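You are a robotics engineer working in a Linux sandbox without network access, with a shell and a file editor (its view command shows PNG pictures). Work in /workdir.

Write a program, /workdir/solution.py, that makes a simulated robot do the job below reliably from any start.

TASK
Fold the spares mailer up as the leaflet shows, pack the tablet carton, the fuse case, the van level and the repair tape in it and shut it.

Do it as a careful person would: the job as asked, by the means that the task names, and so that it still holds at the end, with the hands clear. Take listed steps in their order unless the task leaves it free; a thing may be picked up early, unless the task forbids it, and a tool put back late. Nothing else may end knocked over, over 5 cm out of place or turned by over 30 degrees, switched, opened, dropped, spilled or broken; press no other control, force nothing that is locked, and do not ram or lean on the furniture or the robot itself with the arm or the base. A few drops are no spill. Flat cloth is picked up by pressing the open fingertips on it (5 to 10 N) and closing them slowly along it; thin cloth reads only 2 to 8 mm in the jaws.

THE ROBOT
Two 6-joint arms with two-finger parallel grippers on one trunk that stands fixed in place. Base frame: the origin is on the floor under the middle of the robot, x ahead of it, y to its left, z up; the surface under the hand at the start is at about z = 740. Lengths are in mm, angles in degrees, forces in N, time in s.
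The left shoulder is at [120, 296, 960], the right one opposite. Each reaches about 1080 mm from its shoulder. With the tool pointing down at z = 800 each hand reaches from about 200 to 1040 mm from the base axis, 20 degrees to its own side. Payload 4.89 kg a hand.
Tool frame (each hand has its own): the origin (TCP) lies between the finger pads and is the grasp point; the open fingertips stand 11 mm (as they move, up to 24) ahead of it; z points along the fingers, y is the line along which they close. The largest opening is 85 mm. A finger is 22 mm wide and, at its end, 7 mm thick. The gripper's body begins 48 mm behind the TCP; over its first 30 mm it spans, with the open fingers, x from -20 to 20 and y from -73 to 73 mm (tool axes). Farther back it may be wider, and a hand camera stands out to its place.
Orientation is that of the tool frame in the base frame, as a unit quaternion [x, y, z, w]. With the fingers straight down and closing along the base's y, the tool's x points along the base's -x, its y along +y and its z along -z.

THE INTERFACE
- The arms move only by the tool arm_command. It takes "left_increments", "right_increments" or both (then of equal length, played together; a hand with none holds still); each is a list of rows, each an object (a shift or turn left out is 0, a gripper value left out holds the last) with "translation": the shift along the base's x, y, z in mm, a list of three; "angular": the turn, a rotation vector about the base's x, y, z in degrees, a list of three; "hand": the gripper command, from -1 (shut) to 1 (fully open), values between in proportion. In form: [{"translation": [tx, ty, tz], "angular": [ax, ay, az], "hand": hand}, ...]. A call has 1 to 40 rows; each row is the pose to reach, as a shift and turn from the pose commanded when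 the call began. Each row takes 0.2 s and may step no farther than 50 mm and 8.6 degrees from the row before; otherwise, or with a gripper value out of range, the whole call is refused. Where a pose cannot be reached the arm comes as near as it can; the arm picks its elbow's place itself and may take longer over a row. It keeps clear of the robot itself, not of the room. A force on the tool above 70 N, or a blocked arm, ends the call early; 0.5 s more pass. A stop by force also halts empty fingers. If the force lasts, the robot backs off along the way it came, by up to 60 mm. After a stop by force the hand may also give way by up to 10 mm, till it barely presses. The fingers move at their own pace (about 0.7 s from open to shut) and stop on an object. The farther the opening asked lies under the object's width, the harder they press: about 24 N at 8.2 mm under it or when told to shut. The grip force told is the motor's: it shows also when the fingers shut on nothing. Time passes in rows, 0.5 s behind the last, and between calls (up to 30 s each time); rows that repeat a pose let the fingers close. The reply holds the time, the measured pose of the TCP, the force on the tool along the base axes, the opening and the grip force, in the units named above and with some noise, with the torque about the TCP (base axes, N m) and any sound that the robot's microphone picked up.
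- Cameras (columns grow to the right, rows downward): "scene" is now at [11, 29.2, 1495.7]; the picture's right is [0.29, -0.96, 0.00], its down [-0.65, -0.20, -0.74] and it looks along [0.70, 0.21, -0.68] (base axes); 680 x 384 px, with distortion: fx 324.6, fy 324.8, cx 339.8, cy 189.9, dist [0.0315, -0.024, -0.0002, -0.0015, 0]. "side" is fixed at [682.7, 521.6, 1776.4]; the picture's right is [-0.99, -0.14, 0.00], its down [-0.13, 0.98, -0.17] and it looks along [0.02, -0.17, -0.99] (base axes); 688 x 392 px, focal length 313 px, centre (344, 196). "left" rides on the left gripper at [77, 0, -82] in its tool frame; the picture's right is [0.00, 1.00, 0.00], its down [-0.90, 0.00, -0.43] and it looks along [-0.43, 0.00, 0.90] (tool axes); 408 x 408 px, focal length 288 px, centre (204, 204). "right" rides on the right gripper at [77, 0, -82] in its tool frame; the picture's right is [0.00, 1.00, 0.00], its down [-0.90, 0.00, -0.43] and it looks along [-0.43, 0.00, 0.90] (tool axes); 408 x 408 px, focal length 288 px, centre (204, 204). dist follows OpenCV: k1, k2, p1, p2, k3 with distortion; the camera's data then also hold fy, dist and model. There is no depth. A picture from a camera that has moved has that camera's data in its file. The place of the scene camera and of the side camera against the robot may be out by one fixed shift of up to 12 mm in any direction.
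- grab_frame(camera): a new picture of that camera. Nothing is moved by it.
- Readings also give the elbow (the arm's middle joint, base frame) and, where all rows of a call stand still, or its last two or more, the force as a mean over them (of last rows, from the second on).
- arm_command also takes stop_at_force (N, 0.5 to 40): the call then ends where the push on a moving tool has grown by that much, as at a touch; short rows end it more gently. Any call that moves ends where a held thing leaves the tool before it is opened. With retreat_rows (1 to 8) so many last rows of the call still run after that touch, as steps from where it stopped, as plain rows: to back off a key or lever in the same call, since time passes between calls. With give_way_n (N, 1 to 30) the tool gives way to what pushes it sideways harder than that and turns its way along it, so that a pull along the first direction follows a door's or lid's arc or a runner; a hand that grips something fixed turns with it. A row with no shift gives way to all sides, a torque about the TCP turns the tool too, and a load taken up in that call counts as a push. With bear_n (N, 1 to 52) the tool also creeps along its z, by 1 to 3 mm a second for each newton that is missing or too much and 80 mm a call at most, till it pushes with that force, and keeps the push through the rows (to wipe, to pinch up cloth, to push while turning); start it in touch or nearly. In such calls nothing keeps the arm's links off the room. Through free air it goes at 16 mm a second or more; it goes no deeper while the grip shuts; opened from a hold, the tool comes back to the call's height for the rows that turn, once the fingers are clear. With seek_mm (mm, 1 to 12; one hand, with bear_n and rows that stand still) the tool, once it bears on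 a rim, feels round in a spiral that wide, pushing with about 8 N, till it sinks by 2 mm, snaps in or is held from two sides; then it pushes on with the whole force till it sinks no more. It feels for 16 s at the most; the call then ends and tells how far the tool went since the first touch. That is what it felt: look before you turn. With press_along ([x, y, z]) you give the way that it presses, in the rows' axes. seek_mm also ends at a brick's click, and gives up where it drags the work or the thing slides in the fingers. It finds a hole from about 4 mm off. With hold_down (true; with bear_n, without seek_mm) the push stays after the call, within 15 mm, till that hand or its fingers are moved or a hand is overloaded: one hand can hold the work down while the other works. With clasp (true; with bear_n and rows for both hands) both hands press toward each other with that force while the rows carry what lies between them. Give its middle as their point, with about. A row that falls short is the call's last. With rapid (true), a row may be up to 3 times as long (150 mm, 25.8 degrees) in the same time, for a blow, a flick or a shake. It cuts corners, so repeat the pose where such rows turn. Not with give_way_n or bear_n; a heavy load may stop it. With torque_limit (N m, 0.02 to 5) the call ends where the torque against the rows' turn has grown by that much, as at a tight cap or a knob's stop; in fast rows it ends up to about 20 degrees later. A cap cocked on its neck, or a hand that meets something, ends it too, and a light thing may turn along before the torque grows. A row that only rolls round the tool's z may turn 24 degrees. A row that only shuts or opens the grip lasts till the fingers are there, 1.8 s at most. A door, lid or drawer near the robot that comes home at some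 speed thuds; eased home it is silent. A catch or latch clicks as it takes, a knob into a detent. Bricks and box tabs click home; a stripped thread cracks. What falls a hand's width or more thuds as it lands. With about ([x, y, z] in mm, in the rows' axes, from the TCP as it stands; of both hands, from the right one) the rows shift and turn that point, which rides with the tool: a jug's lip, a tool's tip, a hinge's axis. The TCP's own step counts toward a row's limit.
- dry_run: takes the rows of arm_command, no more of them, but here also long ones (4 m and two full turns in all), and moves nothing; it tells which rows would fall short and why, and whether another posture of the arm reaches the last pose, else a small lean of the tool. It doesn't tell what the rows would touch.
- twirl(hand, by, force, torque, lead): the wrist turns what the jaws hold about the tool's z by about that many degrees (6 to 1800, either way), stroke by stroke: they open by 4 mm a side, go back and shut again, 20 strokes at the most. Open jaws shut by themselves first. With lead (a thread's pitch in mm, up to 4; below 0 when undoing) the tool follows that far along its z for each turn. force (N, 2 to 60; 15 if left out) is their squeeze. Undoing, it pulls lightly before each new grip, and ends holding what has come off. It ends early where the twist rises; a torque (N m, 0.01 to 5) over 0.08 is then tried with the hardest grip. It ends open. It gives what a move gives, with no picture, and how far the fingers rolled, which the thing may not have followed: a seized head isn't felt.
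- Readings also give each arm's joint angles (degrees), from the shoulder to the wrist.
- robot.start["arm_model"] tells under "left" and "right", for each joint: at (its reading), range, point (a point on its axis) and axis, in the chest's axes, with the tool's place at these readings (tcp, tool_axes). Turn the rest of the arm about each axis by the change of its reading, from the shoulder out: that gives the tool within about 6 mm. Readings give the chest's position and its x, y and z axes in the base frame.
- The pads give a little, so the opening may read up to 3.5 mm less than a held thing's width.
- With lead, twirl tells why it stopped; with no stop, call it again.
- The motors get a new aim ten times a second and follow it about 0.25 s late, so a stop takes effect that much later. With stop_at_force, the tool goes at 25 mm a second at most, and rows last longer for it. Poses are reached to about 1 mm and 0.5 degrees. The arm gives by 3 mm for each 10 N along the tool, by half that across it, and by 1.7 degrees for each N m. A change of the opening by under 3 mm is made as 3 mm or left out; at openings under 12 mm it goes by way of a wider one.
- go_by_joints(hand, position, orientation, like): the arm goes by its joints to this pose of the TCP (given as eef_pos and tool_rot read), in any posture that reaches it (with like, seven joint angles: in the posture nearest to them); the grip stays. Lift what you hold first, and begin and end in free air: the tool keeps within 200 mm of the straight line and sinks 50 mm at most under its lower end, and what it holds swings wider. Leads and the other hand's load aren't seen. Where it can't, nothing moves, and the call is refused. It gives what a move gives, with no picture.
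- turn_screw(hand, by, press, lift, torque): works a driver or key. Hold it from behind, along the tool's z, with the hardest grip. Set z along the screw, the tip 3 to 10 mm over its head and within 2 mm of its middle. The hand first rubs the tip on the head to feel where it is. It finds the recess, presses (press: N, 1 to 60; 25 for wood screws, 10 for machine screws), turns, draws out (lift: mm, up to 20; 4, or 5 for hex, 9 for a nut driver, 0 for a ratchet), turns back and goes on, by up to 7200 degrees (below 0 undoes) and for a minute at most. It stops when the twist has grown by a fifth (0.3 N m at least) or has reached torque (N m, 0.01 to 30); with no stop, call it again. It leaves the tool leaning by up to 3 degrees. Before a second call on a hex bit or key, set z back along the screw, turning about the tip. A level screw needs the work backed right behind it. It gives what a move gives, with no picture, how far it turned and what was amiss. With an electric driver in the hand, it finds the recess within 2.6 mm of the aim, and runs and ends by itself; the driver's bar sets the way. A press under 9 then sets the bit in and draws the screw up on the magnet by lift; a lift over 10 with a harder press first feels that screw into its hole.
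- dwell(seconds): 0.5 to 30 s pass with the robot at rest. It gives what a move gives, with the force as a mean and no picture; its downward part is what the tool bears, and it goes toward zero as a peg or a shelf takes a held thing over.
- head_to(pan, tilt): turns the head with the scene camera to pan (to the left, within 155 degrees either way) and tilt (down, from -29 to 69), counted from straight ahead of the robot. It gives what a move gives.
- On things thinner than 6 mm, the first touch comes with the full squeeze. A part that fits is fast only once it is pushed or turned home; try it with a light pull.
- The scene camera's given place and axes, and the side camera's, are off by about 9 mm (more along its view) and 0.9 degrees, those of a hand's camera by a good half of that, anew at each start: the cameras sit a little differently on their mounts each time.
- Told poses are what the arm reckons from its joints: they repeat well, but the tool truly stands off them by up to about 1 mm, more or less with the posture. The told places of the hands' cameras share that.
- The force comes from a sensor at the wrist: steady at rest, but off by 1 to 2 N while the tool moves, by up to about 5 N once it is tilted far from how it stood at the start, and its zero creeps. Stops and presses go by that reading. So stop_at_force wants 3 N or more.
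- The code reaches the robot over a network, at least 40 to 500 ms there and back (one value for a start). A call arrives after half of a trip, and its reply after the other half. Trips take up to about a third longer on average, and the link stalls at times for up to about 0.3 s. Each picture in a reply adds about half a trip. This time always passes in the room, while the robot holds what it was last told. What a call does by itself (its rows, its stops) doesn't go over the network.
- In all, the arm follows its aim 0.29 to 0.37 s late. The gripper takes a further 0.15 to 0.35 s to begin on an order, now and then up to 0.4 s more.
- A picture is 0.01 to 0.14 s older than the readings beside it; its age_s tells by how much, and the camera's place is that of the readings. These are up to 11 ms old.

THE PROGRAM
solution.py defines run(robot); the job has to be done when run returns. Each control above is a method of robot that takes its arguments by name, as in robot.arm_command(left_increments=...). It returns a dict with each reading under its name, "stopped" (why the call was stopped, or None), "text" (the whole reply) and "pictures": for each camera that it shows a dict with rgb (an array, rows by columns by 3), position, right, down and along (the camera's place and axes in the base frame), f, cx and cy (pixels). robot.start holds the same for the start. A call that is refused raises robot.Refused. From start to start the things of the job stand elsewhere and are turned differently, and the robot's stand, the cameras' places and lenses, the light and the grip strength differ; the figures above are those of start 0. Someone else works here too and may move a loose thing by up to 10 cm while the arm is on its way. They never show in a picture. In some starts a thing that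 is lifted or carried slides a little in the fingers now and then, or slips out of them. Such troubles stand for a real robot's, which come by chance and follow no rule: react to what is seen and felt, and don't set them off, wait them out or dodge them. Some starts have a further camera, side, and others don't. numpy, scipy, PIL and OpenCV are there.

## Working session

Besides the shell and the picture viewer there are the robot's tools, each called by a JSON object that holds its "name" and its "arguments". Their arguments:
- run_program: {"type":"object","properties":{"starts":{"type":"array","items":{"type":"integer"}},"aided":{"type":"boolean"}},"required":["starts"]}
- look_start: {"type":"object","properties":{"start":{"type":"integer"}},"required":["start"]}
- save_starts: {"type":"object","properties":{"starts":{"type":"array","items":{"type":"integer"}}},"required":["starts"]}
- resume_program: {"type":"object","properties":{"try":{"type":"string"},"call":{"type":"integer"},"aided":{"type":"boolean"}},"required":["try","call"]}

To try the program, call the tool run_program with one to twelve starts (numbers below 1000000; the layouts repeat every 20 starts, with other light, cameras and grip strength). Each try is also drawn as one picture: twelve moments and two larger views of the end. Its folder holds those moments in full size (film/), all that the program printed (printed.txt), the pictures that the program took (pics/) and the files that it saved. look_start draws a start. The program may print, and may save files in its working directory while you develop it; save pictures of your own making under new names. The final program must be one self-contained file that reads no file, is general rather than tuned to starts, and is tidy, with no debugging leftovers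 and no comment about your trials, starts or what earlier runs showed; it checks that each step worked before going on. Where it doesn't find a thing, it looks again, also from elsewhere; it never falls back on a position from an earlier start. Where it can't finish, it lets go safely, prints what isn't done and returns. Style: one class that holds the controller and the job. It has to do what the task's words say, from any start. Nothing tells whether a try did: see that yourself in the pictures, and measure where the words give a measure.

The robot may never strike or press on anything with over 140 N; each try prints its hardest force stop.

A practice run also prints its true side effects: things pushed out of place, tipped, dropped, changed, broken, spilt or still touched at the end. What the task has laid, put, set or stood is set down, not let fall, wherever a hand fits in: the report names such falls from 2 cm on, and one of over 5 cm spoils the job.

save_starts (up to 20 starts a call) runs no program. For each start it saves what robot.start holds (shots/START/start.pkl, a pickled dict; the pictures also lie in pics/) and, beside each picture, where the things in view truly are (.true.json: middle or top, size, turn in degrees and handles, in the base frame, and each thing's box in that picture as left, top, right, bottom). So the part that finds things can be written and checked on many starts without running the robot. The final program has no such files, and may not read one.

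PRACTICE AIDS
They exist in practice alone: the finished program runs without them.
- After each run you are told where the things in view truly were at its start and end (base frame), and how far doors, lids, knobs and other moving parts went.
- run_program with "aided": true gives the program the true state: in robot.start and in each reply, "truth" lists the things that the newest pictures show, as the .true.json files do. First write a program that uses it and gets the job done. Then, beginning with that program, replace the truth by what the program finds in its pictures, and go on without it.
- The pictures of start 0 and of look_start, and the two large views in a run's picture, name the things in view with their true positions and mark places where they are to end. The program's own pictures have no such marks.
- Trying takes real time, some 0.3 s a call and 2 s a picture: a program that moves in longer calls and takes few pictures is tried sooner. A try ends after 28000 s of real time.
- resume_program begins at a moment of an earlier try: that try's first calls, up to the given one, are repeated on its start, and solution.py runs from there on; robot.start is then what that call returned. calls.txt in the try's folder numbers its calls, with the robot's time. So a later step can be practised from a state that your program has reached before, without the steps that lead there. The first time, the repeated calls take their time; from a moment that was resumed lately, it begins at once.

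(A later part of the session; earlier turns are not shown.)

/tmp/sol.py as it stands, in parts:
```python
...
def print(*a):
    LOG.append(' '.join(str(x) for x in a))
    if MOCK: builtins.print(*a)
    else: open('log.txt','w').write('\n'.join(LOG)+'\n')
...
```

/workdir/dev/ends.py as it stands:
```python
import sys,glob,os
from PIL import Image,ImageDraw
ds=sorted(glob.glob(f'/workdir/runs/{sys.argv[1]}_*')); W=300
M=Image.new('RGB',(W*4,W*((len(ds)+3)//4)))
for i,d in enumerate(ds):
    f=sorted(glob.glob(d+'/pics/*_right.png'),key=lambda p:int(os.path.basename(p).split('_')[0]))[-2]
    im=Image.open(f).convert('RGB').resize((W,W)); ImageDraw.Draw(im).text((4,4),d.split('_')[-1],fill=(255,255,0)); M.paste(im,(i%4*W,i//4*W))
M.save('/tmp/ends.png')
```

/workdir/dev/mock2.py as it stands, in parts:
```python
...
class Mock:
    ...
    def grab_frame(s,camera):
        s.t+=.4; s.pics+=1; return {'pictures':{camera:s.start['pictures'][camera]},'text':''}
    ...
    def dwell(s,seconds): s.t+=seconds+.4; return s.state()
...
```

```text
truly, at the start (base frame, mm): spares mailer middle [775.0, 133.0, 741.0], turned 156.0 degrees; tablet carton middle [1004.0, 180.0, 749.0], turned -24.0 degrees; spares mailer inside top [773.0, 129.0, 743.0], turned 156.0 degrees; fuse case middle [1061.0, -79.0, 749.0], turned -175.0 degrees; van level middle [503.0, 43.0, 748.0], turned 131.0 degrees; repair tape middle [486.0, -49.0, 749.0], turned 37.0 degrees; leaflet middle [881.0, -301.0, 873.0], turned -178.0 degrees; spares mailer tuck flap middle [673.0, -95.0, 741.0], turned to -0.0 degrees (shut 90.0, open 0.0); spares mailer left lid wing middle [804.0, -67.0, 741.0], turned to 0.0 degrees (shut 90.0, open 0.0); spares mailer lid middle [706.0, -22.0, 741.0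], turned to -0.0 degrees (shut 90.0, open 0.0); spares mailer right front ear middle [699.0, 259.0, 741.0], turned to -0.0 degrees (shut 90.0, open 0.0); spares mailer right inner wall middle [599.0, 211.0, 741.0], turned to 0.0 degrees (shut 90.0, open 0.0); spares mailer right wall top middle [628.0, 198.0, 741.0], turned to 0.0 degrees (shut 90.0, open 0.0); spares mailer right lid wing middle [606.0, 21.0, 741.0], turned to 0.0 degrees (shut 90.0, open 0.0); spares mailer right outer wall middle [658.0, 185.0, 741.0], turned to -0.0 degrees (shut 90.0, open 0.0); spares mailer left back ear middle [850.0, 7.0, 741.0], turned to 0.0 degrees (shut 90.0, open 0.0)
truly, at the end (base frame, mm): spares mailer middle [515.0, 70.0, 741.0], turned -91.0 degrees; tablet carton middle [525.0, 102.0, 752.0], turned 179.0 degrees; spares mailer inside top [519.0, 70.0, 743.0], turned -91.0 degrees; fuse case middle [524.0, 37.0, 752.0], turned 179.0 degrees; van level middle [528.0, 102.0, 770.0], turned -1.0 degrees; repair tape middle [525.0, 36.0, 770.0], turned -13.0 degrees; spares mailer right wall top middle [514.0, -25.0, 800.0], turned to 82.1 degrees (shut 90.0, open 0.0); spares mailer right front ear middle [482.0, -25.0, 770.0], turned to 89.5 degrees (shut 90.0, open 0.0); spares mailer right outer wall middle [514.0, -29.0, 771.0], turned to 89.6 degrees (shut 90.0, open 0.0); spares mailer right inner wall middle [514.0, -21.0, 772.0], turned to 97.1 degrees (shut 90.0, open 0.0); spares mailer right lid wing middle [515.0, -17.0, 776.0], turned to 90.6 degrees (shut 90.0, open 0.0); spares mailer right back ear middle [545.0, -26.0, 769.0], turned to 89.5 degrees (shut 90.0, open 0.0)
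truly, parts that move: spares mailer tuck flap turns from 90 (shut) to 0 (open) degrees: -0 at the start, -0 to 127.3 on the way, 88.4 at the end; spares mailer left lid wing turns from 90 (shut) to 0 (open) degrees: 0 at the start, -0.2 to 156.9 on the way, 90.9 at the end; spares mailer lid turns from 90 (shut) to 0 (open) degrees: -0 at the start, -0.7 to 91.2 on the way, 91.2 at the end; spares mailer right front ear turns from 90 (shut) to 0 (open) degrees: -0 at the start, -6.9 to 163.2 on the way, 89.5 at the end; spares mailer right inner wall turns from 90 (shut) to 0 (open) degrees: 0 at the start, 0 to 109.7 on the way, 97.1 at the end; spares mailer right wall top turns from 90 (shut) to 0 (open) degrees: 0 at the start, 0 to 90.4 on the way, 82.1 at the end; spares mailer right lid wing turns from 90 (shut) to 0 (open) degrees: 0 at the start, 0 to 156.2 on the way, 90.6 at the end; spares mailer right outer wall turns from 90 (shut) to 0 (open) degrees: -0 at the start, -0 to 90.3 on the way, 89.6 at the end
Trying again: the van level slipped out.
Trying again: the van level had to be moved first.
The mailer is folded, packed and shut.

start 290: the program ran to its end; ended at 902 s after 393 calls; force stops 0; side effects: none; picture: runs/063_start290/film.png
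truly, at the start (base frame, mm): spares mailer middle [780.0, 334.0, 741.0], turned -106.0 degrees; tablet carton middle [1077.0, 454.0, 749.0], turned 84.0 degrees; spares mailer inside top [784.0, 332.0, 743.0], turned -106.0 degrees; fuse case middle [995.0, 547.0, 749.0], turned 28.0 degrees; van level middle [706.0, 51.0, 748.0], turned -101.0 degrees; repair tape middle [844.0, 96.0, 749.0], turned 54.0 degrees; spares mailer left front ear middle [732.0, 472.0, 741.0], turned to -0.0 degrees (shut 90.0, open 0.0); spares mailer front wall middle [698.0, 357.0, 741.0], turned to 0.0 degrees (shut 90.0, open 0.0); spares mailer left outer wall middle [815.0, 456.0, 741.0], turned to -0.0 degrees (shut 90.0, open 0.0); spares mailer left wall top middle [824.0, 487.0, 741.0], turned to 0.0 degrees (shut 90.0, open 0.0); spares mailer left inner wall middle [833.0, 518.0, 741.0], turned to 0.0 degrees (shut 90.0, open 0.0); spares mailer right front ear middle [666.0, 242.0, 741.0], turned to -0.0 degrees (shut 90.0, open 0.0); spares mailer left back ear middle [894.0, 425.0, 741.0], turned to 0.0 degrees (shut 90.0, open 0.0); spares mailer right inner wall middle [727.0, 149.0, 741.0], turned to 0.0 degrees (shut 90.0, open 0.0); spares mailer right outer wall middle [745.0, 211.0, 741.0], turned to -0.0 degrees (shut 90.0, open 0.0); spares mailer back wall middle [862.0, 310.0, 741.0], turned to -0.0 degrees (shut 90.0, open 0.0)
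truly, at the end (base frame, mm): spares mailer middle [496.0, 44.0, 741.0], turned -91.0 degrees; tablet carton middle [503.0, 76.0, 752.0], turned 0.0 degrees; spares mailer inside top [500.0, 44.0, 743.0], turned -91.0 degrees; fuse case middle [504.0, 12.0, 752.0], turned -1.0 degrees; van level middle [504.0, 78.0, 770.0], turned 178.0 degrees; repair tape middle [502.0, 13.0, 770.0], turned 19.0 degrees; spares mailer right wall top middle [495.0, -52.0, 800.0], turned to 82.6 degrees (shut 90.0, open 0.0); spares mailer right front ear middle [463.0, -51.0, 770.0], turned to 89.5 degrees (shut 90.0, open 0.0); spares mailer right outer wall middle [495.0, -55.0, 771.0], turned to 89.6 degrees (shut 90.0, open 0.0); spares mailer right inner wall middle [495.0, -48.0, 772.0], turned to 96.6 degrees (shut 90.0, open 0.0); spares mailer right lid wing middle [495.0, -42.0, 776.0], turned to 93.7 degrees (shut 90.0, open 0.0); spares mailer right back ear middle [526.0, -52.0, 769.0], turned to 89.5 degrees (shut 90.0, open 0.0)
truly, parts that move: spares mailer left front ear turns from 90 (shut) to 0 (open) degrees: -0 at the start, -6.7 to 161.8 on the way, 89.5 at the end; spares mailer front wall turns from 90 (shut) to 0 (open) degrees: 0 at the start, 0 to 139.4 on the way, 89.1 at the end; spares mailer left outer wall turns from 90 (shut) to 0 (open) degrees: -0 at the start, -0 to 89.9 on the way, 89.6 at the end; spares mailer left wall top turns from 90 (shut) to 0 (open) degrees: 0 at the start, 0 to 98.1 on the way, 82.6 at the end; spares mailer left inner wall turns from 90 (shut) to 0 (open) degrees: 0 at the start, 0 to 108.3 on the way, 96.6 at the end; spares mailer right front ear turns from 90 (shut) to 0 (open) degrees: -0 at the start, -6.7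 to 161 on the way, 89.5 at the end; spares mailer left back ear turns from 90 (shut) to 0 (open) degrees: 0 at the start, -0.2 to 156.8 on the way, 89.5 at the end; spares mailer right inner wall turns from 90 (shut) to 0 (open) degrees: 0 at the start, 0 to 108.9 on the way, 96.6 at the end
The mailer is folded, packed and shut.

start 291: the program ran to its end; ended at 881 s after 412 calls; force stops 0; side effects: none; picture: runs/063_start291/film.png
truly, at the start (base frame, mm): spares mailer middle [743.0, 390.0, 741.0], turned -107.0 degrees; tablet carton middle [960.0, 551.0, 749.0], turned 117.0 degrees; spares mailer inside top [747.0, 389.0, 743.0], turned -107.0 degrees; fuse case middle [1102.0, 439.0, 749.0], turned -43.0 degrees; van level middle [673.0, 100.0, 748.0], turned -49.0 degrees; repair tape middle [510.0, 144.0, 749.0], turned -160.0 degrees; spares mailer left front ear middle [697.0, 529.0, 741.0], turned to -0.0 degrees (shut 90.0, open 0.0); spares mailer front wall middle [661.0, 415.0, 741.0], turned to 0.0 degrees (shut 90.0, open 0.0); spares mailer right inner wall middle [688.0, 207.0, 741.0], turned to 0.0 degrees (shut 90.0, open 0.0); spares mailer left outer wall middle [779.0, 513.0, 741.0], turned to -0.0 degrees (shut 90.0, open 0.0); spares mailer left wall top middle [789.0, 544.0, 741.0], turned to 0.0 degrees (shut 90.0, open 0.0); spares mailer right wall top middle [697.0, 237.0, 741.0], turned to 0.0 degrees (shut 90.0, open 0.0); spares mailer right front ear middle [628.0, 300.0, 741.0], turned to -0.0 degrees (shut 90.0, open 0.0); spares mailer left inner wall middle [798.0, 574.0, 741.0], turned to 0.0 degrees (shut 90.0, open 0.0); spares mailer right outer wall middle [706.0, 268.0, 741.0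], turned to -0.0 degrees (shut 90.0, open 0.0)
truly, at the end (base frame, mm): spares mailer middle [499.0, 46.0, 741.0], turned -90.0 degrees; tablet carton middle [504.0, 77.0, 752.0], turned -180.0 degrees; spares mailer inside top [503.0, 46.0, 743.0], turned -90.0 degrees; fuse case middle [509.0, 12.0, 752.0], turned 0.0 degrees; van level middle [510.0, 80.0, 770.0], turned -1.0 degrees; repair tape middle [508.0, 15.0, 770.0], turned 147.0 degrees; spares mailer right wall top middle [499.0, -49.0, 800.0], turned to 80.8 degrees (shut 90.0, open 0.0); spares mailer right front ear middle [467.0, -49.0, 769.0], turned to 89.5 degrees (shut 90.0, open 0.0); spares mailer right outer wall middle [499.0, -52.0, 771.0], turned to 89.6 degrees (shut 90.0, open 0.0); spares mailer right inner wall middle [499.0, -45.0, 772.0], turned to 98.4 degrees (shut 90.0, open 0.0); spares mailer right lid wing middle [499.0, -41.0, 776.0], turned to 90.1 degrees (shut 90.0, open 0.0); spares mailer right back ear middle [530.0, -49.0, 769.0], turned to 89.5 degrees (shut 90.0, open 0.0)
truly, parts that move: spares mailer left front ear turns from 90 (shut) to 0 (open) degrees: -0 at the start, -6.6 to 163.5 on the way, 89.5 at the end; spares mailer front wall turns from 90 (shut) to 0 (open) degrees: 0 at the start, 0 to 139.2 on the way, 89.3 at the end; spares mailer right inner wall turns from 90 (shut) to 0 (open) degrees: 0 at the start, 0 to 110.3 on the way, 98.4 at the end; spares mailer left outer wall turns from 90 (shut) to 0 (open) degrees: -0 at the start, -0 to 89.9 on the way, 89.6 at the end; spares mailer left wall top turns from 90 (shut) to 0 (open) degrees: 0 at the start, 0 to 98.4 on the way, 82.5 at the end; spares mailer right wall top turns from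 90 (shut) to 0 (open) degrees: 0 at the start, 0 to 89.1 on the way, 80.8 at the end; spares mailer right front ear turns from 90 (shut) to 0 (open) degrees: -0 at the start, -6.6 to 159.7 on the way, 89.5 at the end; spares mailer left inner wall turns from 90 (shut) to 0 (open) degrees: 0 at the start, 0 to 107.1 on the way, 96.7 at the end
Trying again: the van level slipped out.
Trying again: the van level has been moved.
The mailer is folded, packed and shut.
```

```bash
cd /workdir; python3 dev/ends.py 063; ls runs/063_start284 runs/063_start284/pics | head -40; cat runs/063_start284/printed.txt; sed -n 1,200p runs/063_start284/calls.txt | awk '{printf "%s:%s:%s ", $1,$2,substr($4,1,4)}' | fold -w 220
```

```text
runs/063_start284:
calls.txt
film
film.png
pics
printed.txt
solution.py

runs/063_start284/pics:
000_left.json
000_left.png
000_right.json
000_right.png
000_scene.json
000_scene.png
000_side.json
000_side.png
005_scene.json
005_scene.png
007_scene.json
007_scene.png
010_right.json
010_right.png
014_right.json
014_right.png
017_right.json
017_right.png
021_right.json
021_right.png
026_left.json
026_left.png
030_left.json
030_left.png
033_left.json
033_left.png
037_left.json
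037_left.png
042_right.json
042_right.png
047_left.json
Trying again: something is in the way of the tablet carton.
Trying again: the van level slipped out.
The mailer is folded, packed and shut.
1:2.8:arm_ 2:5.5:arm_ 3:6.8:head 4:6.9:grab 5:8.3:head 6:8.4:grab 7:11.6:arm_ 8:12.5:arm_ 9:12.6:grab 10:14.6:arm_ 11:15.6:arm_ 12:15.7:grab 13:17.7:arm_ 14:18.6:arm_ 15:18.7:grab 16:20.7:arm_ 17:21.8:arm_ 18:21.8:grab 1
9:25.9:arm_ 20:28.7:arm_ 21:29.6:arm_ 22:29.7:grab 23:31.8:arm_ 24:32.8:arm_ 25:32.9:grab 26:35.0:arm_ 27:36.0:arm_ 28:36.0:grab 29:38.0:arm_ 30:39.0:arm_ 31:39.1:grab 32:43.9:arm_ 33:46.8:arm_ 34:47.8:arm_ 35:47.9:grab 
36:50.9:arm_ 37:54.7:arm_ 38:55.6:arm_ 39:55.7:grab 40:59.8:arm_ 41:60.8:arm_ 42:60.9:grab 43:65.7:arm_ 44:70.1:arm_ 45:71.0:arm_ 46:71.1:grab 47:75.6:arm_ 48:76.7:head 49:76.7:grab 50:82.1:arm_ 51:83.0:arm_ 52:83.1:grab
 53:84.5:arm_ 54:85.4:arm_ 55:85.5:grab 56:88.9:arm_ 57:89.9:arm_ 58:90.0:grab 59:92.3:arm_ 60:93.5:arm_ 61:94.5:arm_ 62:94.5:grab 63:96.9:arm_ 64:99.1:arm_ 65:100.5:arm_ 66:103.2:arm_ 67:105.7:arm_ 68:107.2:arm_ 69:109.
0:arm_ 70:113.5:arm_ 71:117.5:arm_ 72:118.5:arm_ 73:118.6:grab 74:122.2:arm_ 75:123.5:arm_ 76:125.1:arm_ 77:131.6:arm_ 78:132.8:arm_ 79:135.6:arm_ 80:136.5:arm_ 81:136.6:grab 82:139.7:arm_ 83:141.1:arm_ 84:142.6:arm_ 85:
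145.0:arm_ 86:146.1:arm_ 87:147.1:arm_ 88:150.0:arm_ 89:151.0:arm_ 90:151.1:grab 91:154.0:arm_ 92:155.4:arm_ 93:157.0:arm_ 94:160.0:arm_ 95:161.1:arm_ 96:163.9:arm_ 97:164.8:arm_ 98:164.9:grab 99:168.9:arm_ 100:172.4:arm
_ 101:174.0:arm_ 102:177.9:arm_ 103:183.9:arm_ 104:186.9:arm_ 105:203.5:dwel 106:207.8:arm_ 107:211.0:arm_ 108:211.9:arm_ 109:212.0:grab 110:218.9:arm_ 111:223.5:dwel 112:226.6:arm_ 113:228.4:arm_ 114:229.3:arm_ 115:229.
4:grab 116:233.5:arm_ 117:234.9:arm_ 118:236.2:arm_ 119:239.4:arm_ 120:243.0:arm_ 121:245.9:arm_ 122:246.9:arm_ 123:247.0:grab 124:250.3:arm_ 125:255.3:arm_ 126:256.4:arm_ 127:257.4:arm_ 128:257.5:grab 129:259.9:arm_ 130
:262.1:arm_ 131:263.5:arm_ 132:266.9:arm_ 133:269.3:arm_ 134:270.7:arm_ 135:272.4:arm_ 136:276.6:arm_ 137:281.0:arm_ 138:281.9:arm_ 139:282.0:grab 140:286.9:arm_ 141:292.4:arm_ 142:293.7:arm_ 143:294.7:arm_ 144:294.8:gra
b 145:297.1:arm_ 146:299.3:arm_ 147:300.7:arm_ 148:303.6:arm_ 149:305.2:arm_ 150:306.4:arm_ 151:309.6:arm_ 152:311.1:arm_ 153:312.7:arm_ 154:314.2:arm_ 155:319.4:arm_ 156:323.8:arm_ 157:324.7:arm_ 158:324.8:grab 159:329.
5:arm_ 160:335.1:arm_ 161:336.2:arm_ 162:337.2:arm_ 163:337.3:grab 164:339.6:arm_ 165:341.8:arm_ 166:343.2:arm_ 167:346.2:arm_ 168:348.7:arm_ 169:350.7:arm_ 170:352.4:arm_ 171:357.2:arm_ 172:362.0:arm_ 173:362.9:arm_ 174
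:363.0:grab 175:366.3:arm_ 176:367.4:arm_ 177:368.4:arm_ 178:368.5:grab 179:370.8:arm_ 180:373.0:arm_ 181:374.4:arm_ 182:377.4:arm_ 183:379.9:arm_ 184:381.4:arm_ 185:383.2:arm_ 186:387.8:arm_ 187:390.9:arm_ 188:392.0:arm
_ 189:392.1:grab 190:397.5:arm_ 191:399.5:arm_ 192:403.0:arm_ 193:404.0:arm_ 194:404.1:grab 195:411.0:arm_ 196:415.6:dwel 197:418.6:arm_ 198:420.5:arm_ 199:421.5:arm_ 200:421.6:grab 
```

View /tmp/ends.png

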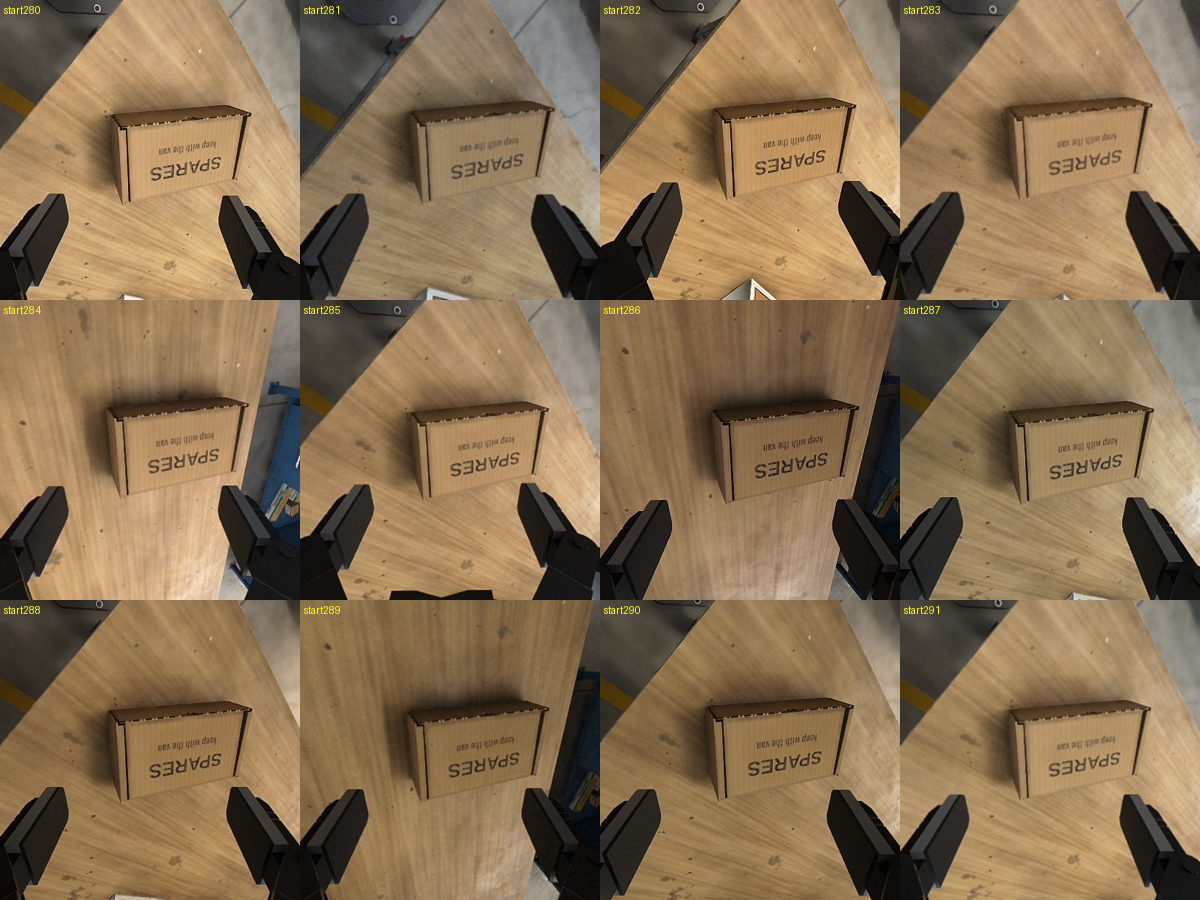

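```bash
cd /workdir; cmp solution.py dev/solution_063.py && cat > solution.py <<'E'
def run(robot):
    print(robot.start["text"][:1500])
    for t in robot.start.get("truth") or []:
        print(t["name"], t.get("centre"))
    r = robot.dwell(seconds=1)
    print({k: r[k] for k in r if "force" in k or "eef" in k or "moment" in k})
    for c in ("left", "right", "scene"):
        robot.grab_frame(camera=c)
E
```

```text
(no output)
```

{"name": "resume_program", "arguments": {"try": "063_start284", "call": 149, "aided": true}}

```text
start 284: the program ran to its end; ended at 307 s after 4 calls; force stops 0; side effects: spares tablets is still touched; picture: runs/064_start284/film.png
truly, at the start (base frame, mm): spares mailer middle [779.0, 151.0, 741.0], turned -173.0 degrees; tablet carton middle [1025.0, -16.0, 749.0], turned 1.0 degrees; spares mailer inside top [779.0, 147.0, 743.0], turned -173.0 degrees; fuse case middle [1059.0, 198.0, 749.0], turned 129.0 degrees; van level middle [467.0, 126.0, 748.0], turned -37.0 degrees; repair tape middle [583.0, -121.0, 749.0], turned -21.0 degrees; leaflet middle [740.0, -310.0, 873.0], turned -178.0 degrees; spares mailer right lid wing middle [692.0, -31.0, 741.0], turned to 0.0 degrees (shut 90.0, open 0.0); spares mailer tuck flap middle [810.0, -96.0, 741.0], turned to -0.0 degrees (shut 90.0, open 0.0); spares mailer lid middle [800.0, -17.0, 741.0], turned to -0.0 degrees (shut 90.0, open 0.0); spares mailer right back ear middle [670.0, 53.0, 741.0], turned to 0.0 degrees (shut 90.0, open 0.0); spares mailer right front ear middle [649.0, 220.0, 741.0], turned to -0.0 degrees (shut 90.0, open 0.0); spares mailer back wall middle [789.0, 66.0, 741.0], turned to -0.0 degrees (shut 90.0, open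 0.0); spares mailer front wall middle [768.0, 236.0, 741.0], turned to 0.0 degrees (shut 90.0, open 0.0); spares mailer right inner wall middle [588.0, 128.0, 741.0], turned to 0.0 degrees (shut 90.0, open 0.0); spares mailer right wall top middle [620.0, 132.0, 741.0], turned to 0.0 degrees (shut 90.0, open 0.0)
truly, at the end (base frame, mm): spares mailer middle [440.0, 97.0, 742.0], turned -90.0 degrees; tablet carton middle [729.0, -70.0, 761.0], turned -36.0 degrees; spares mailer inside top [444.0, 97.0, 743.0], turned -90.0 degrees; fuse case middle [1059.0, 198.0, 749.0], turned 129.0 degrees; van level middle [270.0, -32.0, 748.0], turned -65.0 degrees; repair tape middle [810.0, 189.0, 749.0], turned 7.0 degrees; spares mailer right lid wing middle [610.0, -12.0, 742.0], turned to 0.1 degrees (shut 90.0, open 0.0); spares mailer tuck flap middle [690.0, 96.0, 742.0], turned to 0.2 degrees (shut 90.0, open 0.0); spares mailer lid middle [610.0, 96.0, 742.0], turned to 0.0 degrees (shut 90.0, open 0.0); spares mailer right back ear middle [524.0, -24.0, 742.0], turned to 0.0 degrees (shut 90.0, open 0.0); spares mailer back wall middle [526.0, 96.0, 742.0], turned to 0.1 degrees (shut 90.0, open 0.0); leaflet middle [740.0, -310.0, 873.0], turned -178.0 degrees; spares mailer right wall top middle [440.0, -63.0, 742.0], turned to 0.4 degrees (shut 90.0, open 0.0); spares mailer right outer wall middle [440.0, -31.0, 742.0], turned to -0.1 degrees (shut 90.0, open 0.0); spares mailer right inner wall middle [440.0, -95.0, 742.0], turned to 0.2 degrees (shut 90.0, open 0.0); spares mailer left lid wing middle [611.0, 204.0, 742.0], turned to 0.6 degrees (shut 90.0, open 0.0)
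truly, parts that move: spares mailer right lid wing turns from 90 (shut) to 0 (open) degrees: 0 at the start, 0 to 0.1 on the way, 0.1 at the end; spares mailer tuck flap turns from 90 (shut) to 0 (open) degrees: -0 at the start, -0 to 0.2 on the way, 0.2 at the end; spares mailer lid turns from 90 (shut) to 0 (open) degrees: -0 at the start, -0 to -0 on the way, 0 at the end; spares mailer right back ear turns from 90 (shut) to 0 (open) degrees: 0 at the start, 0 to 0 on the way, 0 at the end; spares mailer right front ear turns from 90 (shut) to 0 (open) degrees: -0 at the start, -6.6 to 163.4 on the way, 94.8 at the end; spares mailer back wall turns from 90 (shut) to 0 (open) degrees: -0 at the start, -0 to 4.5 on the way, 0.1 at the end; spares mailer front wall turns from 90 (shut) to 0 (open) degrees: 0 at the start, 0 to 139.2 on the way, 83.1 at the end; spares mailer right inner wall turns from 90 (shut) to 0 (open) degrees: 0 at the start, 0 to 0.2 on the way, 0.2 at the end
t: 305.2
left_eef_pos: [702.1, -50.0, 788.9]
left_tool_rot: [0.292, 0.902, -0.1, 0.302]
left_wrist_force: [3.2, 0.1, 0.4]
left_moment: [0.04, 0.38, -0.18]
left_grip_width: 45.2
left_grasp_force: 26.3
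left_joint angles: [24.3, 49.2, 0.0, 94.2, 179.9, 82.8, -9.3]
left_elbow: [351.1, 281.2, 1236.8]
right_eef_pos: [420.2, -329.7, 1059.6]
right_tool_rot: [-0.001, 1.0, 0.003, -0.001]
right_wrist_force: [0.2, -0.5, 0.3]
right_moment: [0.05, 0.02, -0.01]
right_grip_width: 85.0
right_grasp_force: 0.0
right_joint angles: [-7.3, -19.4, 0.0, 118.1, 98.5, 89.7, -7.4]
right_elbow: [-79.0, -395.1, 1361.0]
left joints allow a turn about the tool's z of: [160.0, -180.0]
chest position: [0.0, 0.1, 959.9]
chest axes: [[1.0, 0.0, -0.0001], [0.0, 1.0, 0.0], [0.0001, 0.0, 1.0]]
head pan, tilt: [8.0, 47.0]
stopped in row 3 (left hand): the force on the tool changed by as much as was asked; the commanded pose now lies on the row's line, as far along as the tool got
spares mailer [440.0, 97.0, 742.0]
tablet carton [729.0, -70.0, 760.0]
spares mailer inside None
fuse case [1059.0, 198.0, 749.0]
van level [270.0, -32.0, 748.0]
repair tape [810.0, 189.0, 749.0]
spares mailer right lid wing [610.0, -12.0, 742.0]
spares mailer tuck flap [690.0, 96.0, 742.0]
spares mailer lid [610.0, 96.0, 742.0]
spares mailer right back ear [524.0, -24.0, 742.0]
spares mailer back wall [526.0, 96.0, 742.0]
leaflet [740.0, -310.0, 873.0]
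spares mailer right wall top [440.0, -63.0, 742.0]
spares mailer right outer wall [440.0, -31.0, 742.0]
spares mailer right inner wall [440.0, -95.0, 742.0]
spares mailer left lid wing [611.0, 204.0, 742.0]
{'left_eef_pos': [702.0, -49.9, 789.2], 'left_wrist_force': [3.5, 0.3, 0.5], 'left_mean force': [3.16, 0.1, 0.54], 'left_moment': [0.03, 0.42, -0.2], 'left_grasp_force': 25.8, 'right_eef_pos': [420.1, -329.7, 1059.7], 'right_wrist_force': [0.3, -0.4, 0.5], 'right_mean force': [0.19, -0.44, 0.51], 'right_moment': [0.05, 0.03, 0.0], 'right_grasp_force': 0.0}
```

```bash
cd /workdir; cp dev/solution_063.py solution.py; ls -d runs/064*; ls runs/064*/pics | tail -8
```

```text
runs/064_start284
185_left.json
185_left.png
186_right.json
186_right.png
187_scene.json
187_scene.png
```

```bash
cd /workdir; cmp solution.py dev/solution_063.py && echo same; tail -5 solution.py
```

```text
same
            print(f"The hands could not be drawn back all the way: {mishap}.")


def run(robot):
    MailerJob(robot).run()
```

{"name": "run_program", "arguments": {"starts": [292,293,294,295,296,297,298,299,304,306,309,300]}}

```text
start 292: the program ran to its end; ended at 939 s after 384 calls; force stops 0; side effects: none; picture: runs/065_start292/film.png
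truly, at the start (base frame, mm): spares mailer middle [795.0, 247.0, 741.0], turned -140.0 degrees; tablet carton middle [1072.0, 454.0, 749.0], turned 25.0 degrees; spares mailer inside top [797.0, 244.0, 743.0], turned -140.0 degrees; fuse case middle [1083.0, 255.0, 749.0], turned 1.0 degrees; van level middle [727.0, -150.0, 748.0], turned -89.0 degrees; repair tape middle [923.0, -89.0, 749.0], turned 7.0 degrees; spares mailer front wall middle [740.0, 312.0, 741.0], turned to 0.0 degrees (shut 90.0, open 0.0); spares mailer right front ear middle [649.0, 235.0, 741.0], turned to -0.0 degrees (shut 90.0, open 0.0); spares mailer left front ear middle [832.0, 388.0, 741.0], turned to -0.0 degrees (shut 90.0, open 0.0); spares mailer right outer wall middle [697.0, 165.0, 741.0], turned to -0.0 degrees (shut 90.0, open 0.0); spares mailer right lid wing middle [821.0, 47.0, 741.0], turned to 0.0 degrees (shut 90.0, open 0.0); spares mailer right wall top middle [672.0, 144.0, 741.0], turned to 0.0 degrees (shut 90.0, open 0.0); spares mailer right inner wall middle [648.0, 124.0, 741.0], turned to 0.0 degrees (shut 90.0, open 0.0); spares mailer right back ear middle [757.0, 105.0, 741.0], turned to 0.0 degrees (shut 90.0, open 0.0); spares mailer left outer wall middle [892.0, 329.0, 741.0], turned to -0.0 degrees (shut 90.0, open 0.0); spares mailer left wall top middle [917.0, 350.0, 741.0], turned to 0.0 degrees (shut 90.0, open 0.0)
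truly, at the end (base frame, mm): spares mailer middle [533.0, -53.0, 741.0], turned -90.0 degrees; tablet carton middle [539.0, -21.0, 752.0], turned 0.0 degrees; spares mailer inside top [537.0, -53.0, 743.0], turned -90.0 degrees; fuse case middle [541.0, -85.0, 752.0], turned 0.0 degrees; van level middle [544.0, -21.0, 770.0], turned 180.0 degrees; repair tape middle [542.0, -86.0, 770.0], turned -15.0 degrees; spares mailer right wall top middle [532.0, -148.0, 800.0], turned to 81.9 degrees (shut 90.0, open 0.0); spares mailer right front ear middle [500.0, -148.0, 769.0], turned to 89.5 degrees (shut 90.0, open 0.0); spares mailer right outer wall middle [532.0, -151.0, 771.0], turned to 89.6 degrees (shut 90.0, open 0.0); spares mailer right lid wing middle [533.0, -139.0, 776.0], turned to 92.7 degrees (shut 90.0, open 0.0); spares mailer right inner wall middle [532.0, -144.0, 772.0], turned to 97.3 degrees (shut 90.0, open 0.0); spares mailer right back ear middle [563.0, -148.0, 769.0], turned to 89.5 degrees (shut 90.0, open 0.0); spares mailer lid middle [533.0, -53.0, 797.0], turned to 91.3 degrees (shut 90.0, open 0.0); spares mailer front wall middle [476.0, -52.0, 770.0], turned to 89.3 degrees (shut 90.0, open 0.0); spares mailer tuck flap middle [479.0, -52.0, 769.0], turned to 88.3 degrees (shut 90.0, open 0.0); spares mailer back wall middle [589.0, -53.0, 771.0], turned to 91.1 degrees (shut 90.0, open 0.0)
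truly, parts that move: spares mailer front wall turns from 90 (shut) to 0 (open) degrees: 0 at the start, 0 to 139.5 on the way, 89.3 at the end; spares mailer right front ear turns from 90 (shut) to 0 (open) degrees: -0 at the start, -6.7 to 162.5 on the way, 89.5 at the end; spares mailer left front ear turns from 90 (shut) to 0 (open) degrees: -0 at the start, -6.7 to 162.3 on the way, 89.5 at the end; spares mailer right outer wall turns from 90 (shut) to 0 (open) degrees: -0 at the start, -0.1 to 90.3 on the way, 89.6 at the end; spares mailer right lid wing turns from 90 (shut) to 0 (open) degrees: 0 at the start, 0 to 158.8 on the way, 92.7 at the end; spares mailer right wall top turns from 90 (shut) to 0 (open) degrees: 0 at the start, 0 to 91.1 on the way, 81.9 at the end; spares mailer right inner wall turns from 90 (shut) to 0 (open) degrees: 0 at the start, 0 to 109.4 on the way, 97.3 at the end; spares mailer right back ear turns from 90 (shut) to 0 (open) degrees: 0 at the start, 0 to 159.6 on the way, 89.5 at the end
Trying again: the van level has been moved.
The mailer is folded, packed and shut.

start 293: the program ran to its end; ended at 941 s after 386 calls; force stops 0; side effects: none; picture: runs/065_start293/film.png
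truly, at the start (base frame, mm): spares mailer middle [715.0, 395.0, 741.0], turned -129.0 degrees; tablet carton middle [1043.0, 483.0, 749.0], turned 106.0 degrees; spares mailer inside top [719.0, 393.0, 743.0], turned -129.0 degrees; fuse case middle [1078.0, 326.0, 749.0], turned 37.0 degrees; van level middle [488.0, 84.0, 748.0], turned 152.0 degrees; repair tape middle [719.0, 77.0, 749.0], turned 112.0 degrees; spares mailer right front ear middle [575.0, 355.0, 741.0], turned to -0.0 degrees (shut 90.0, open 0.0); spares mailer front wall middle [649.0, 449.0, 741.0], turned to 0.0 degrees (shut 90.0, open 0.0); spares mailer right outer wall middle [635.0, 296.0, 741.0], turned to -0.0 degrees (shut 90.0, open 0.0); spares mailer right wall top middle [615.0, 271.0, 741.0], turned to 0.0 degrees (shut 90.0, open 0.0); spares mailer right inner wall middle [595.0, 246.0, 741.0], turned to 0.0 degrees (shut 90.0, open 0.0); spares mailer left front ear middle [725.0, 541.0, 741.0], turned to -0.0 degrees (shut 90.0, open 0.0); spares mailer right back ear middle [706.0, 249.0, 741.0], turned to 0.0 degrees (shut 90.0, open 0.0); spares mailer back wall middle [782.0, 341.0, 741.0], turned to -0.0 degrees (shut 90.0, open 0.0); spares mailer left outer wall middle [795.0, 494.0, 741.0], turned to -0.0 degrees (shut 90.0, open 0.0); spares mailer right lid wing middle [780.0, 204.0, 741.0], turned to 0.0 degrees (shut 90.0, open 0.0)
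truly, at the end (base frame, mm): spares mailer middle [497.0, 58.0, 741.0], turned -93.0 degrees; tablet carton middle [505.0, 90.0, 752.0], turned 177.0 degrees; spares mailer inside top [501.0, 58.0, 743.0], turned -93.0 degrees; fuse case middle [504.0, 26.0, 752.0], turned -3.0 degrees; van level middle [510.0, 92.0, 770.0], turned 176.0 degrees; repair tape middle [505.0, 27.0, 770.0], turned 72.0 degrees; spares mailer right wall top middle [492.0, -37.0, 800.0], turned to 81.1 degrees (shut 90.0, open 0.0); spares mailer right outer wall middle [491.0, -40.0, 771.0], turned to 89.6 degrees (shut 90.0, open 0.0); spares mailer right front ear middle [460.0, -35.0, 770.0], turned to 89.5 degrees (shut 90.0, open 0.0); spares mailer right inner wall middle [492.0, -33.0, 772.0], turned to 98.1 degrees (shut 90.0, open 0.0); spares mailer right lid wing middle [492.0, -28.0, 776.0], turned to 92.1 degrees (shut 90.0, open 0.0); spares mailer right back ear middle [522.0, -38.0, 769.0], turned to 89.5 degrees (shut 90.0, open 0.0)
truly, parts that move: spares mailer right front ear turns from 90 (shut) to 0 (open) degrees: -0 at the start, -6.7 to 163.4 on the way, 89.5 at the end; spares mailer front wall turns from 90 (shut) to 0 (open) degrees: 0 at the start, 0 to 139.3 on the way, 89.2 at the end; spares mailer right outer wall turns from 90 (shut) to 0 (open) degrees: -0 at the start, -0 to 90.3 on the way, 89.6 at the end; spares mailer right wall top turns from 90 (shut) to 0 (open) degrees: 0 at the start, 0 to 89.7 on the way, 81.1 at the end; spares mailer right inner wall turns from 90 (shut) to 0 (open) degrees: 0 at the start, 0 to 109.8 on the way, 98.1 at the end; spares mailer left front ear turns from 90 (shut) to 0 (open) degrees: -0 at the start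, -6.7 to 162.8 on the way, 89.5 at the end; spares mailer right back ear turns from 90 (shut) to 0 (open) degrees: 0 at the start, 0 to 157.8 on the way, 89.5 at the end; spares mailer back wall turns from 90 (shut) to 0 (open) degrees: -0 at the start, -0 to 91.3 on the way, 91.3 at the end
Trying again: the fuse case has been moved.
The mailer is folded, packed and shut.

start 294: the program ran to its end; ended at 897 s after 419 calls; force stops 0; side effects: none; picture: runs/065_start294/film.png
truly, at the start (base frame, mm): spares mailer middle [834.0, 398.0, 741.0], turned 124.0 degrees; tablet carton middle [951.0, 621.0, 749.0], turned -82.0 degrees; spares mailer inside top [831.0, 396.0, 743.0], turned 124.0 degrees; fuse case middle [1100.0, 469.0, 749.0], turned 57.0 degrees; van level middle [649.0, 77.0, 748.0], turned -46.0 degrees; repair tape middle [755.0, 73.0, 749.0], turned -153.0 degrees; spares mailer right lid wing middle [632.0, 392.0, 741.0], turned to 0.0 degrees (shut 90.0, open 0.0); spares mailer right back ear middle [697.0, 450.0, 741.0], turned to 0.0 degrees (shut 90.0, open 0.0); spares mailer right inner wall middle [727.0, 557.0, 741.0], turned to -0.0 degrees (shut 90.0, open 0.0); spares mailer right wall top middle [744.0, 530.0, 741.0], turned to -0.0 degrees (shut 90.0, open 0.0); spares mailer tuck flap middle [628.0, 258.0, 741.0], turned to -0.0 degrees (shut 90.0, open 0.0); spares mailer right outer wall middle [763.0, 504.0, 741.0], turned to -0.0 degrees (shut 90.0, open 0.0); spares mailer lid middle [694.0, 303.0, 741.0], turned to -0.0 degrees (shut 90.0, open 0.0); spares mailer left lid wing middle [754.0, 213.0, 741.0], turned to 0.0 degrees (shut 90.0, open 0.0); spares mailer back wall middle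 [763.0, 350.0, 741.0], turned to -0.0 degrees (shut 90.0, open 0.0)
truly, at the end (base frame, mm): spares mailer middle [495.0, 64.0, 741.0], turned -90.0 degrees; tablet carton middle [501.0, 97.0, 752.0], turned -179.0 degrees; spares mailer inside top [499.0, 64.0, 743.0], turned -90.0 degrees; fuse case middle [503.0, 31.0, 752.0], turned 180.0 degrees; van level middle [505.0, 96.0, 770.0], turned 1.0 degrees; repair tape middle [504.0, 30.0, 770.0], turned 169.0 degrees; spares mailer right wall top middle [495.0, -31.0, 800.0], turned to 82.7 degrees (shut 90.0, open 0.0); spares mailer right front ear middle [463.0, -31.0, 770.0], turned to 89.5 degrees (shut 90.0, open 0.0); spares mailer right outer wall middle [495.0, -34.0, 771.0], turned to 89.6 degrees (shut 90.0, open 0.0); spares mailer right inner wall middle [495.0, -27.0, 772.0], turned to 96.5 degrees (shut 90.0, open 0.0); spares mailer right lid wing middle [495.0, -23.0, 776.0], turned to 90.0 degrees (shut 90.0, open 0.0); spares mailer right back ear middle [526.0, -31.0, 769.0], turned to 89.5 degrees (shut 90.0, open 0.0)
truly, parts that move: spares mailer right lid wing turns from 90 (shut) to 0 (open) degrees: 0 at the start, 0 to 155.3 on the way, 90 at the end; spares mailer right back ear turns from 90 (shut) to 0 (open) degrees: 0 at the start, 0 to 157.1 on the way, 89.5 at the end; spares mailer right inner wall turns from 90 (shut) to 0 (open) degrees: -0 at the start, -0 to 110.1 on the way, 96.5 at the end; spares mailer right wall top turns from 90 (shut) to 0 (open) degrees: -0 at the start, -0 to 91.9 on the way, 82.7 at the end; spares mailer tuck flap turns from 90 (shut) to 0 (open) degrees: -0 at the start, -0 to 129 on the way, 88.4 at the end; spares mailer right outer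 wall turns from 90 (shut) to 0 (open) degrees: -0 at the start, -0 to 90.3 on the way, 89.6 at the end; spares mailer lid turns from 90 (shut) to 0 (open) degrees: -0 at the start, -0.6 to 91.2 on the way, 91.2 at the end; spares mailer left lid wing turns from 90 (shut) to 0 (open) degrees: 0 at the start, 0 to 158.8 on the way, 92 at the end
Trying again: the left hand has no hold on the back wall.
The mailer is folded, packed and shut.

start 295: the program ran to its end; ended at 787 s after 390 calls; force stops 0; side effects: none; picture: runs/065_start295/film.png
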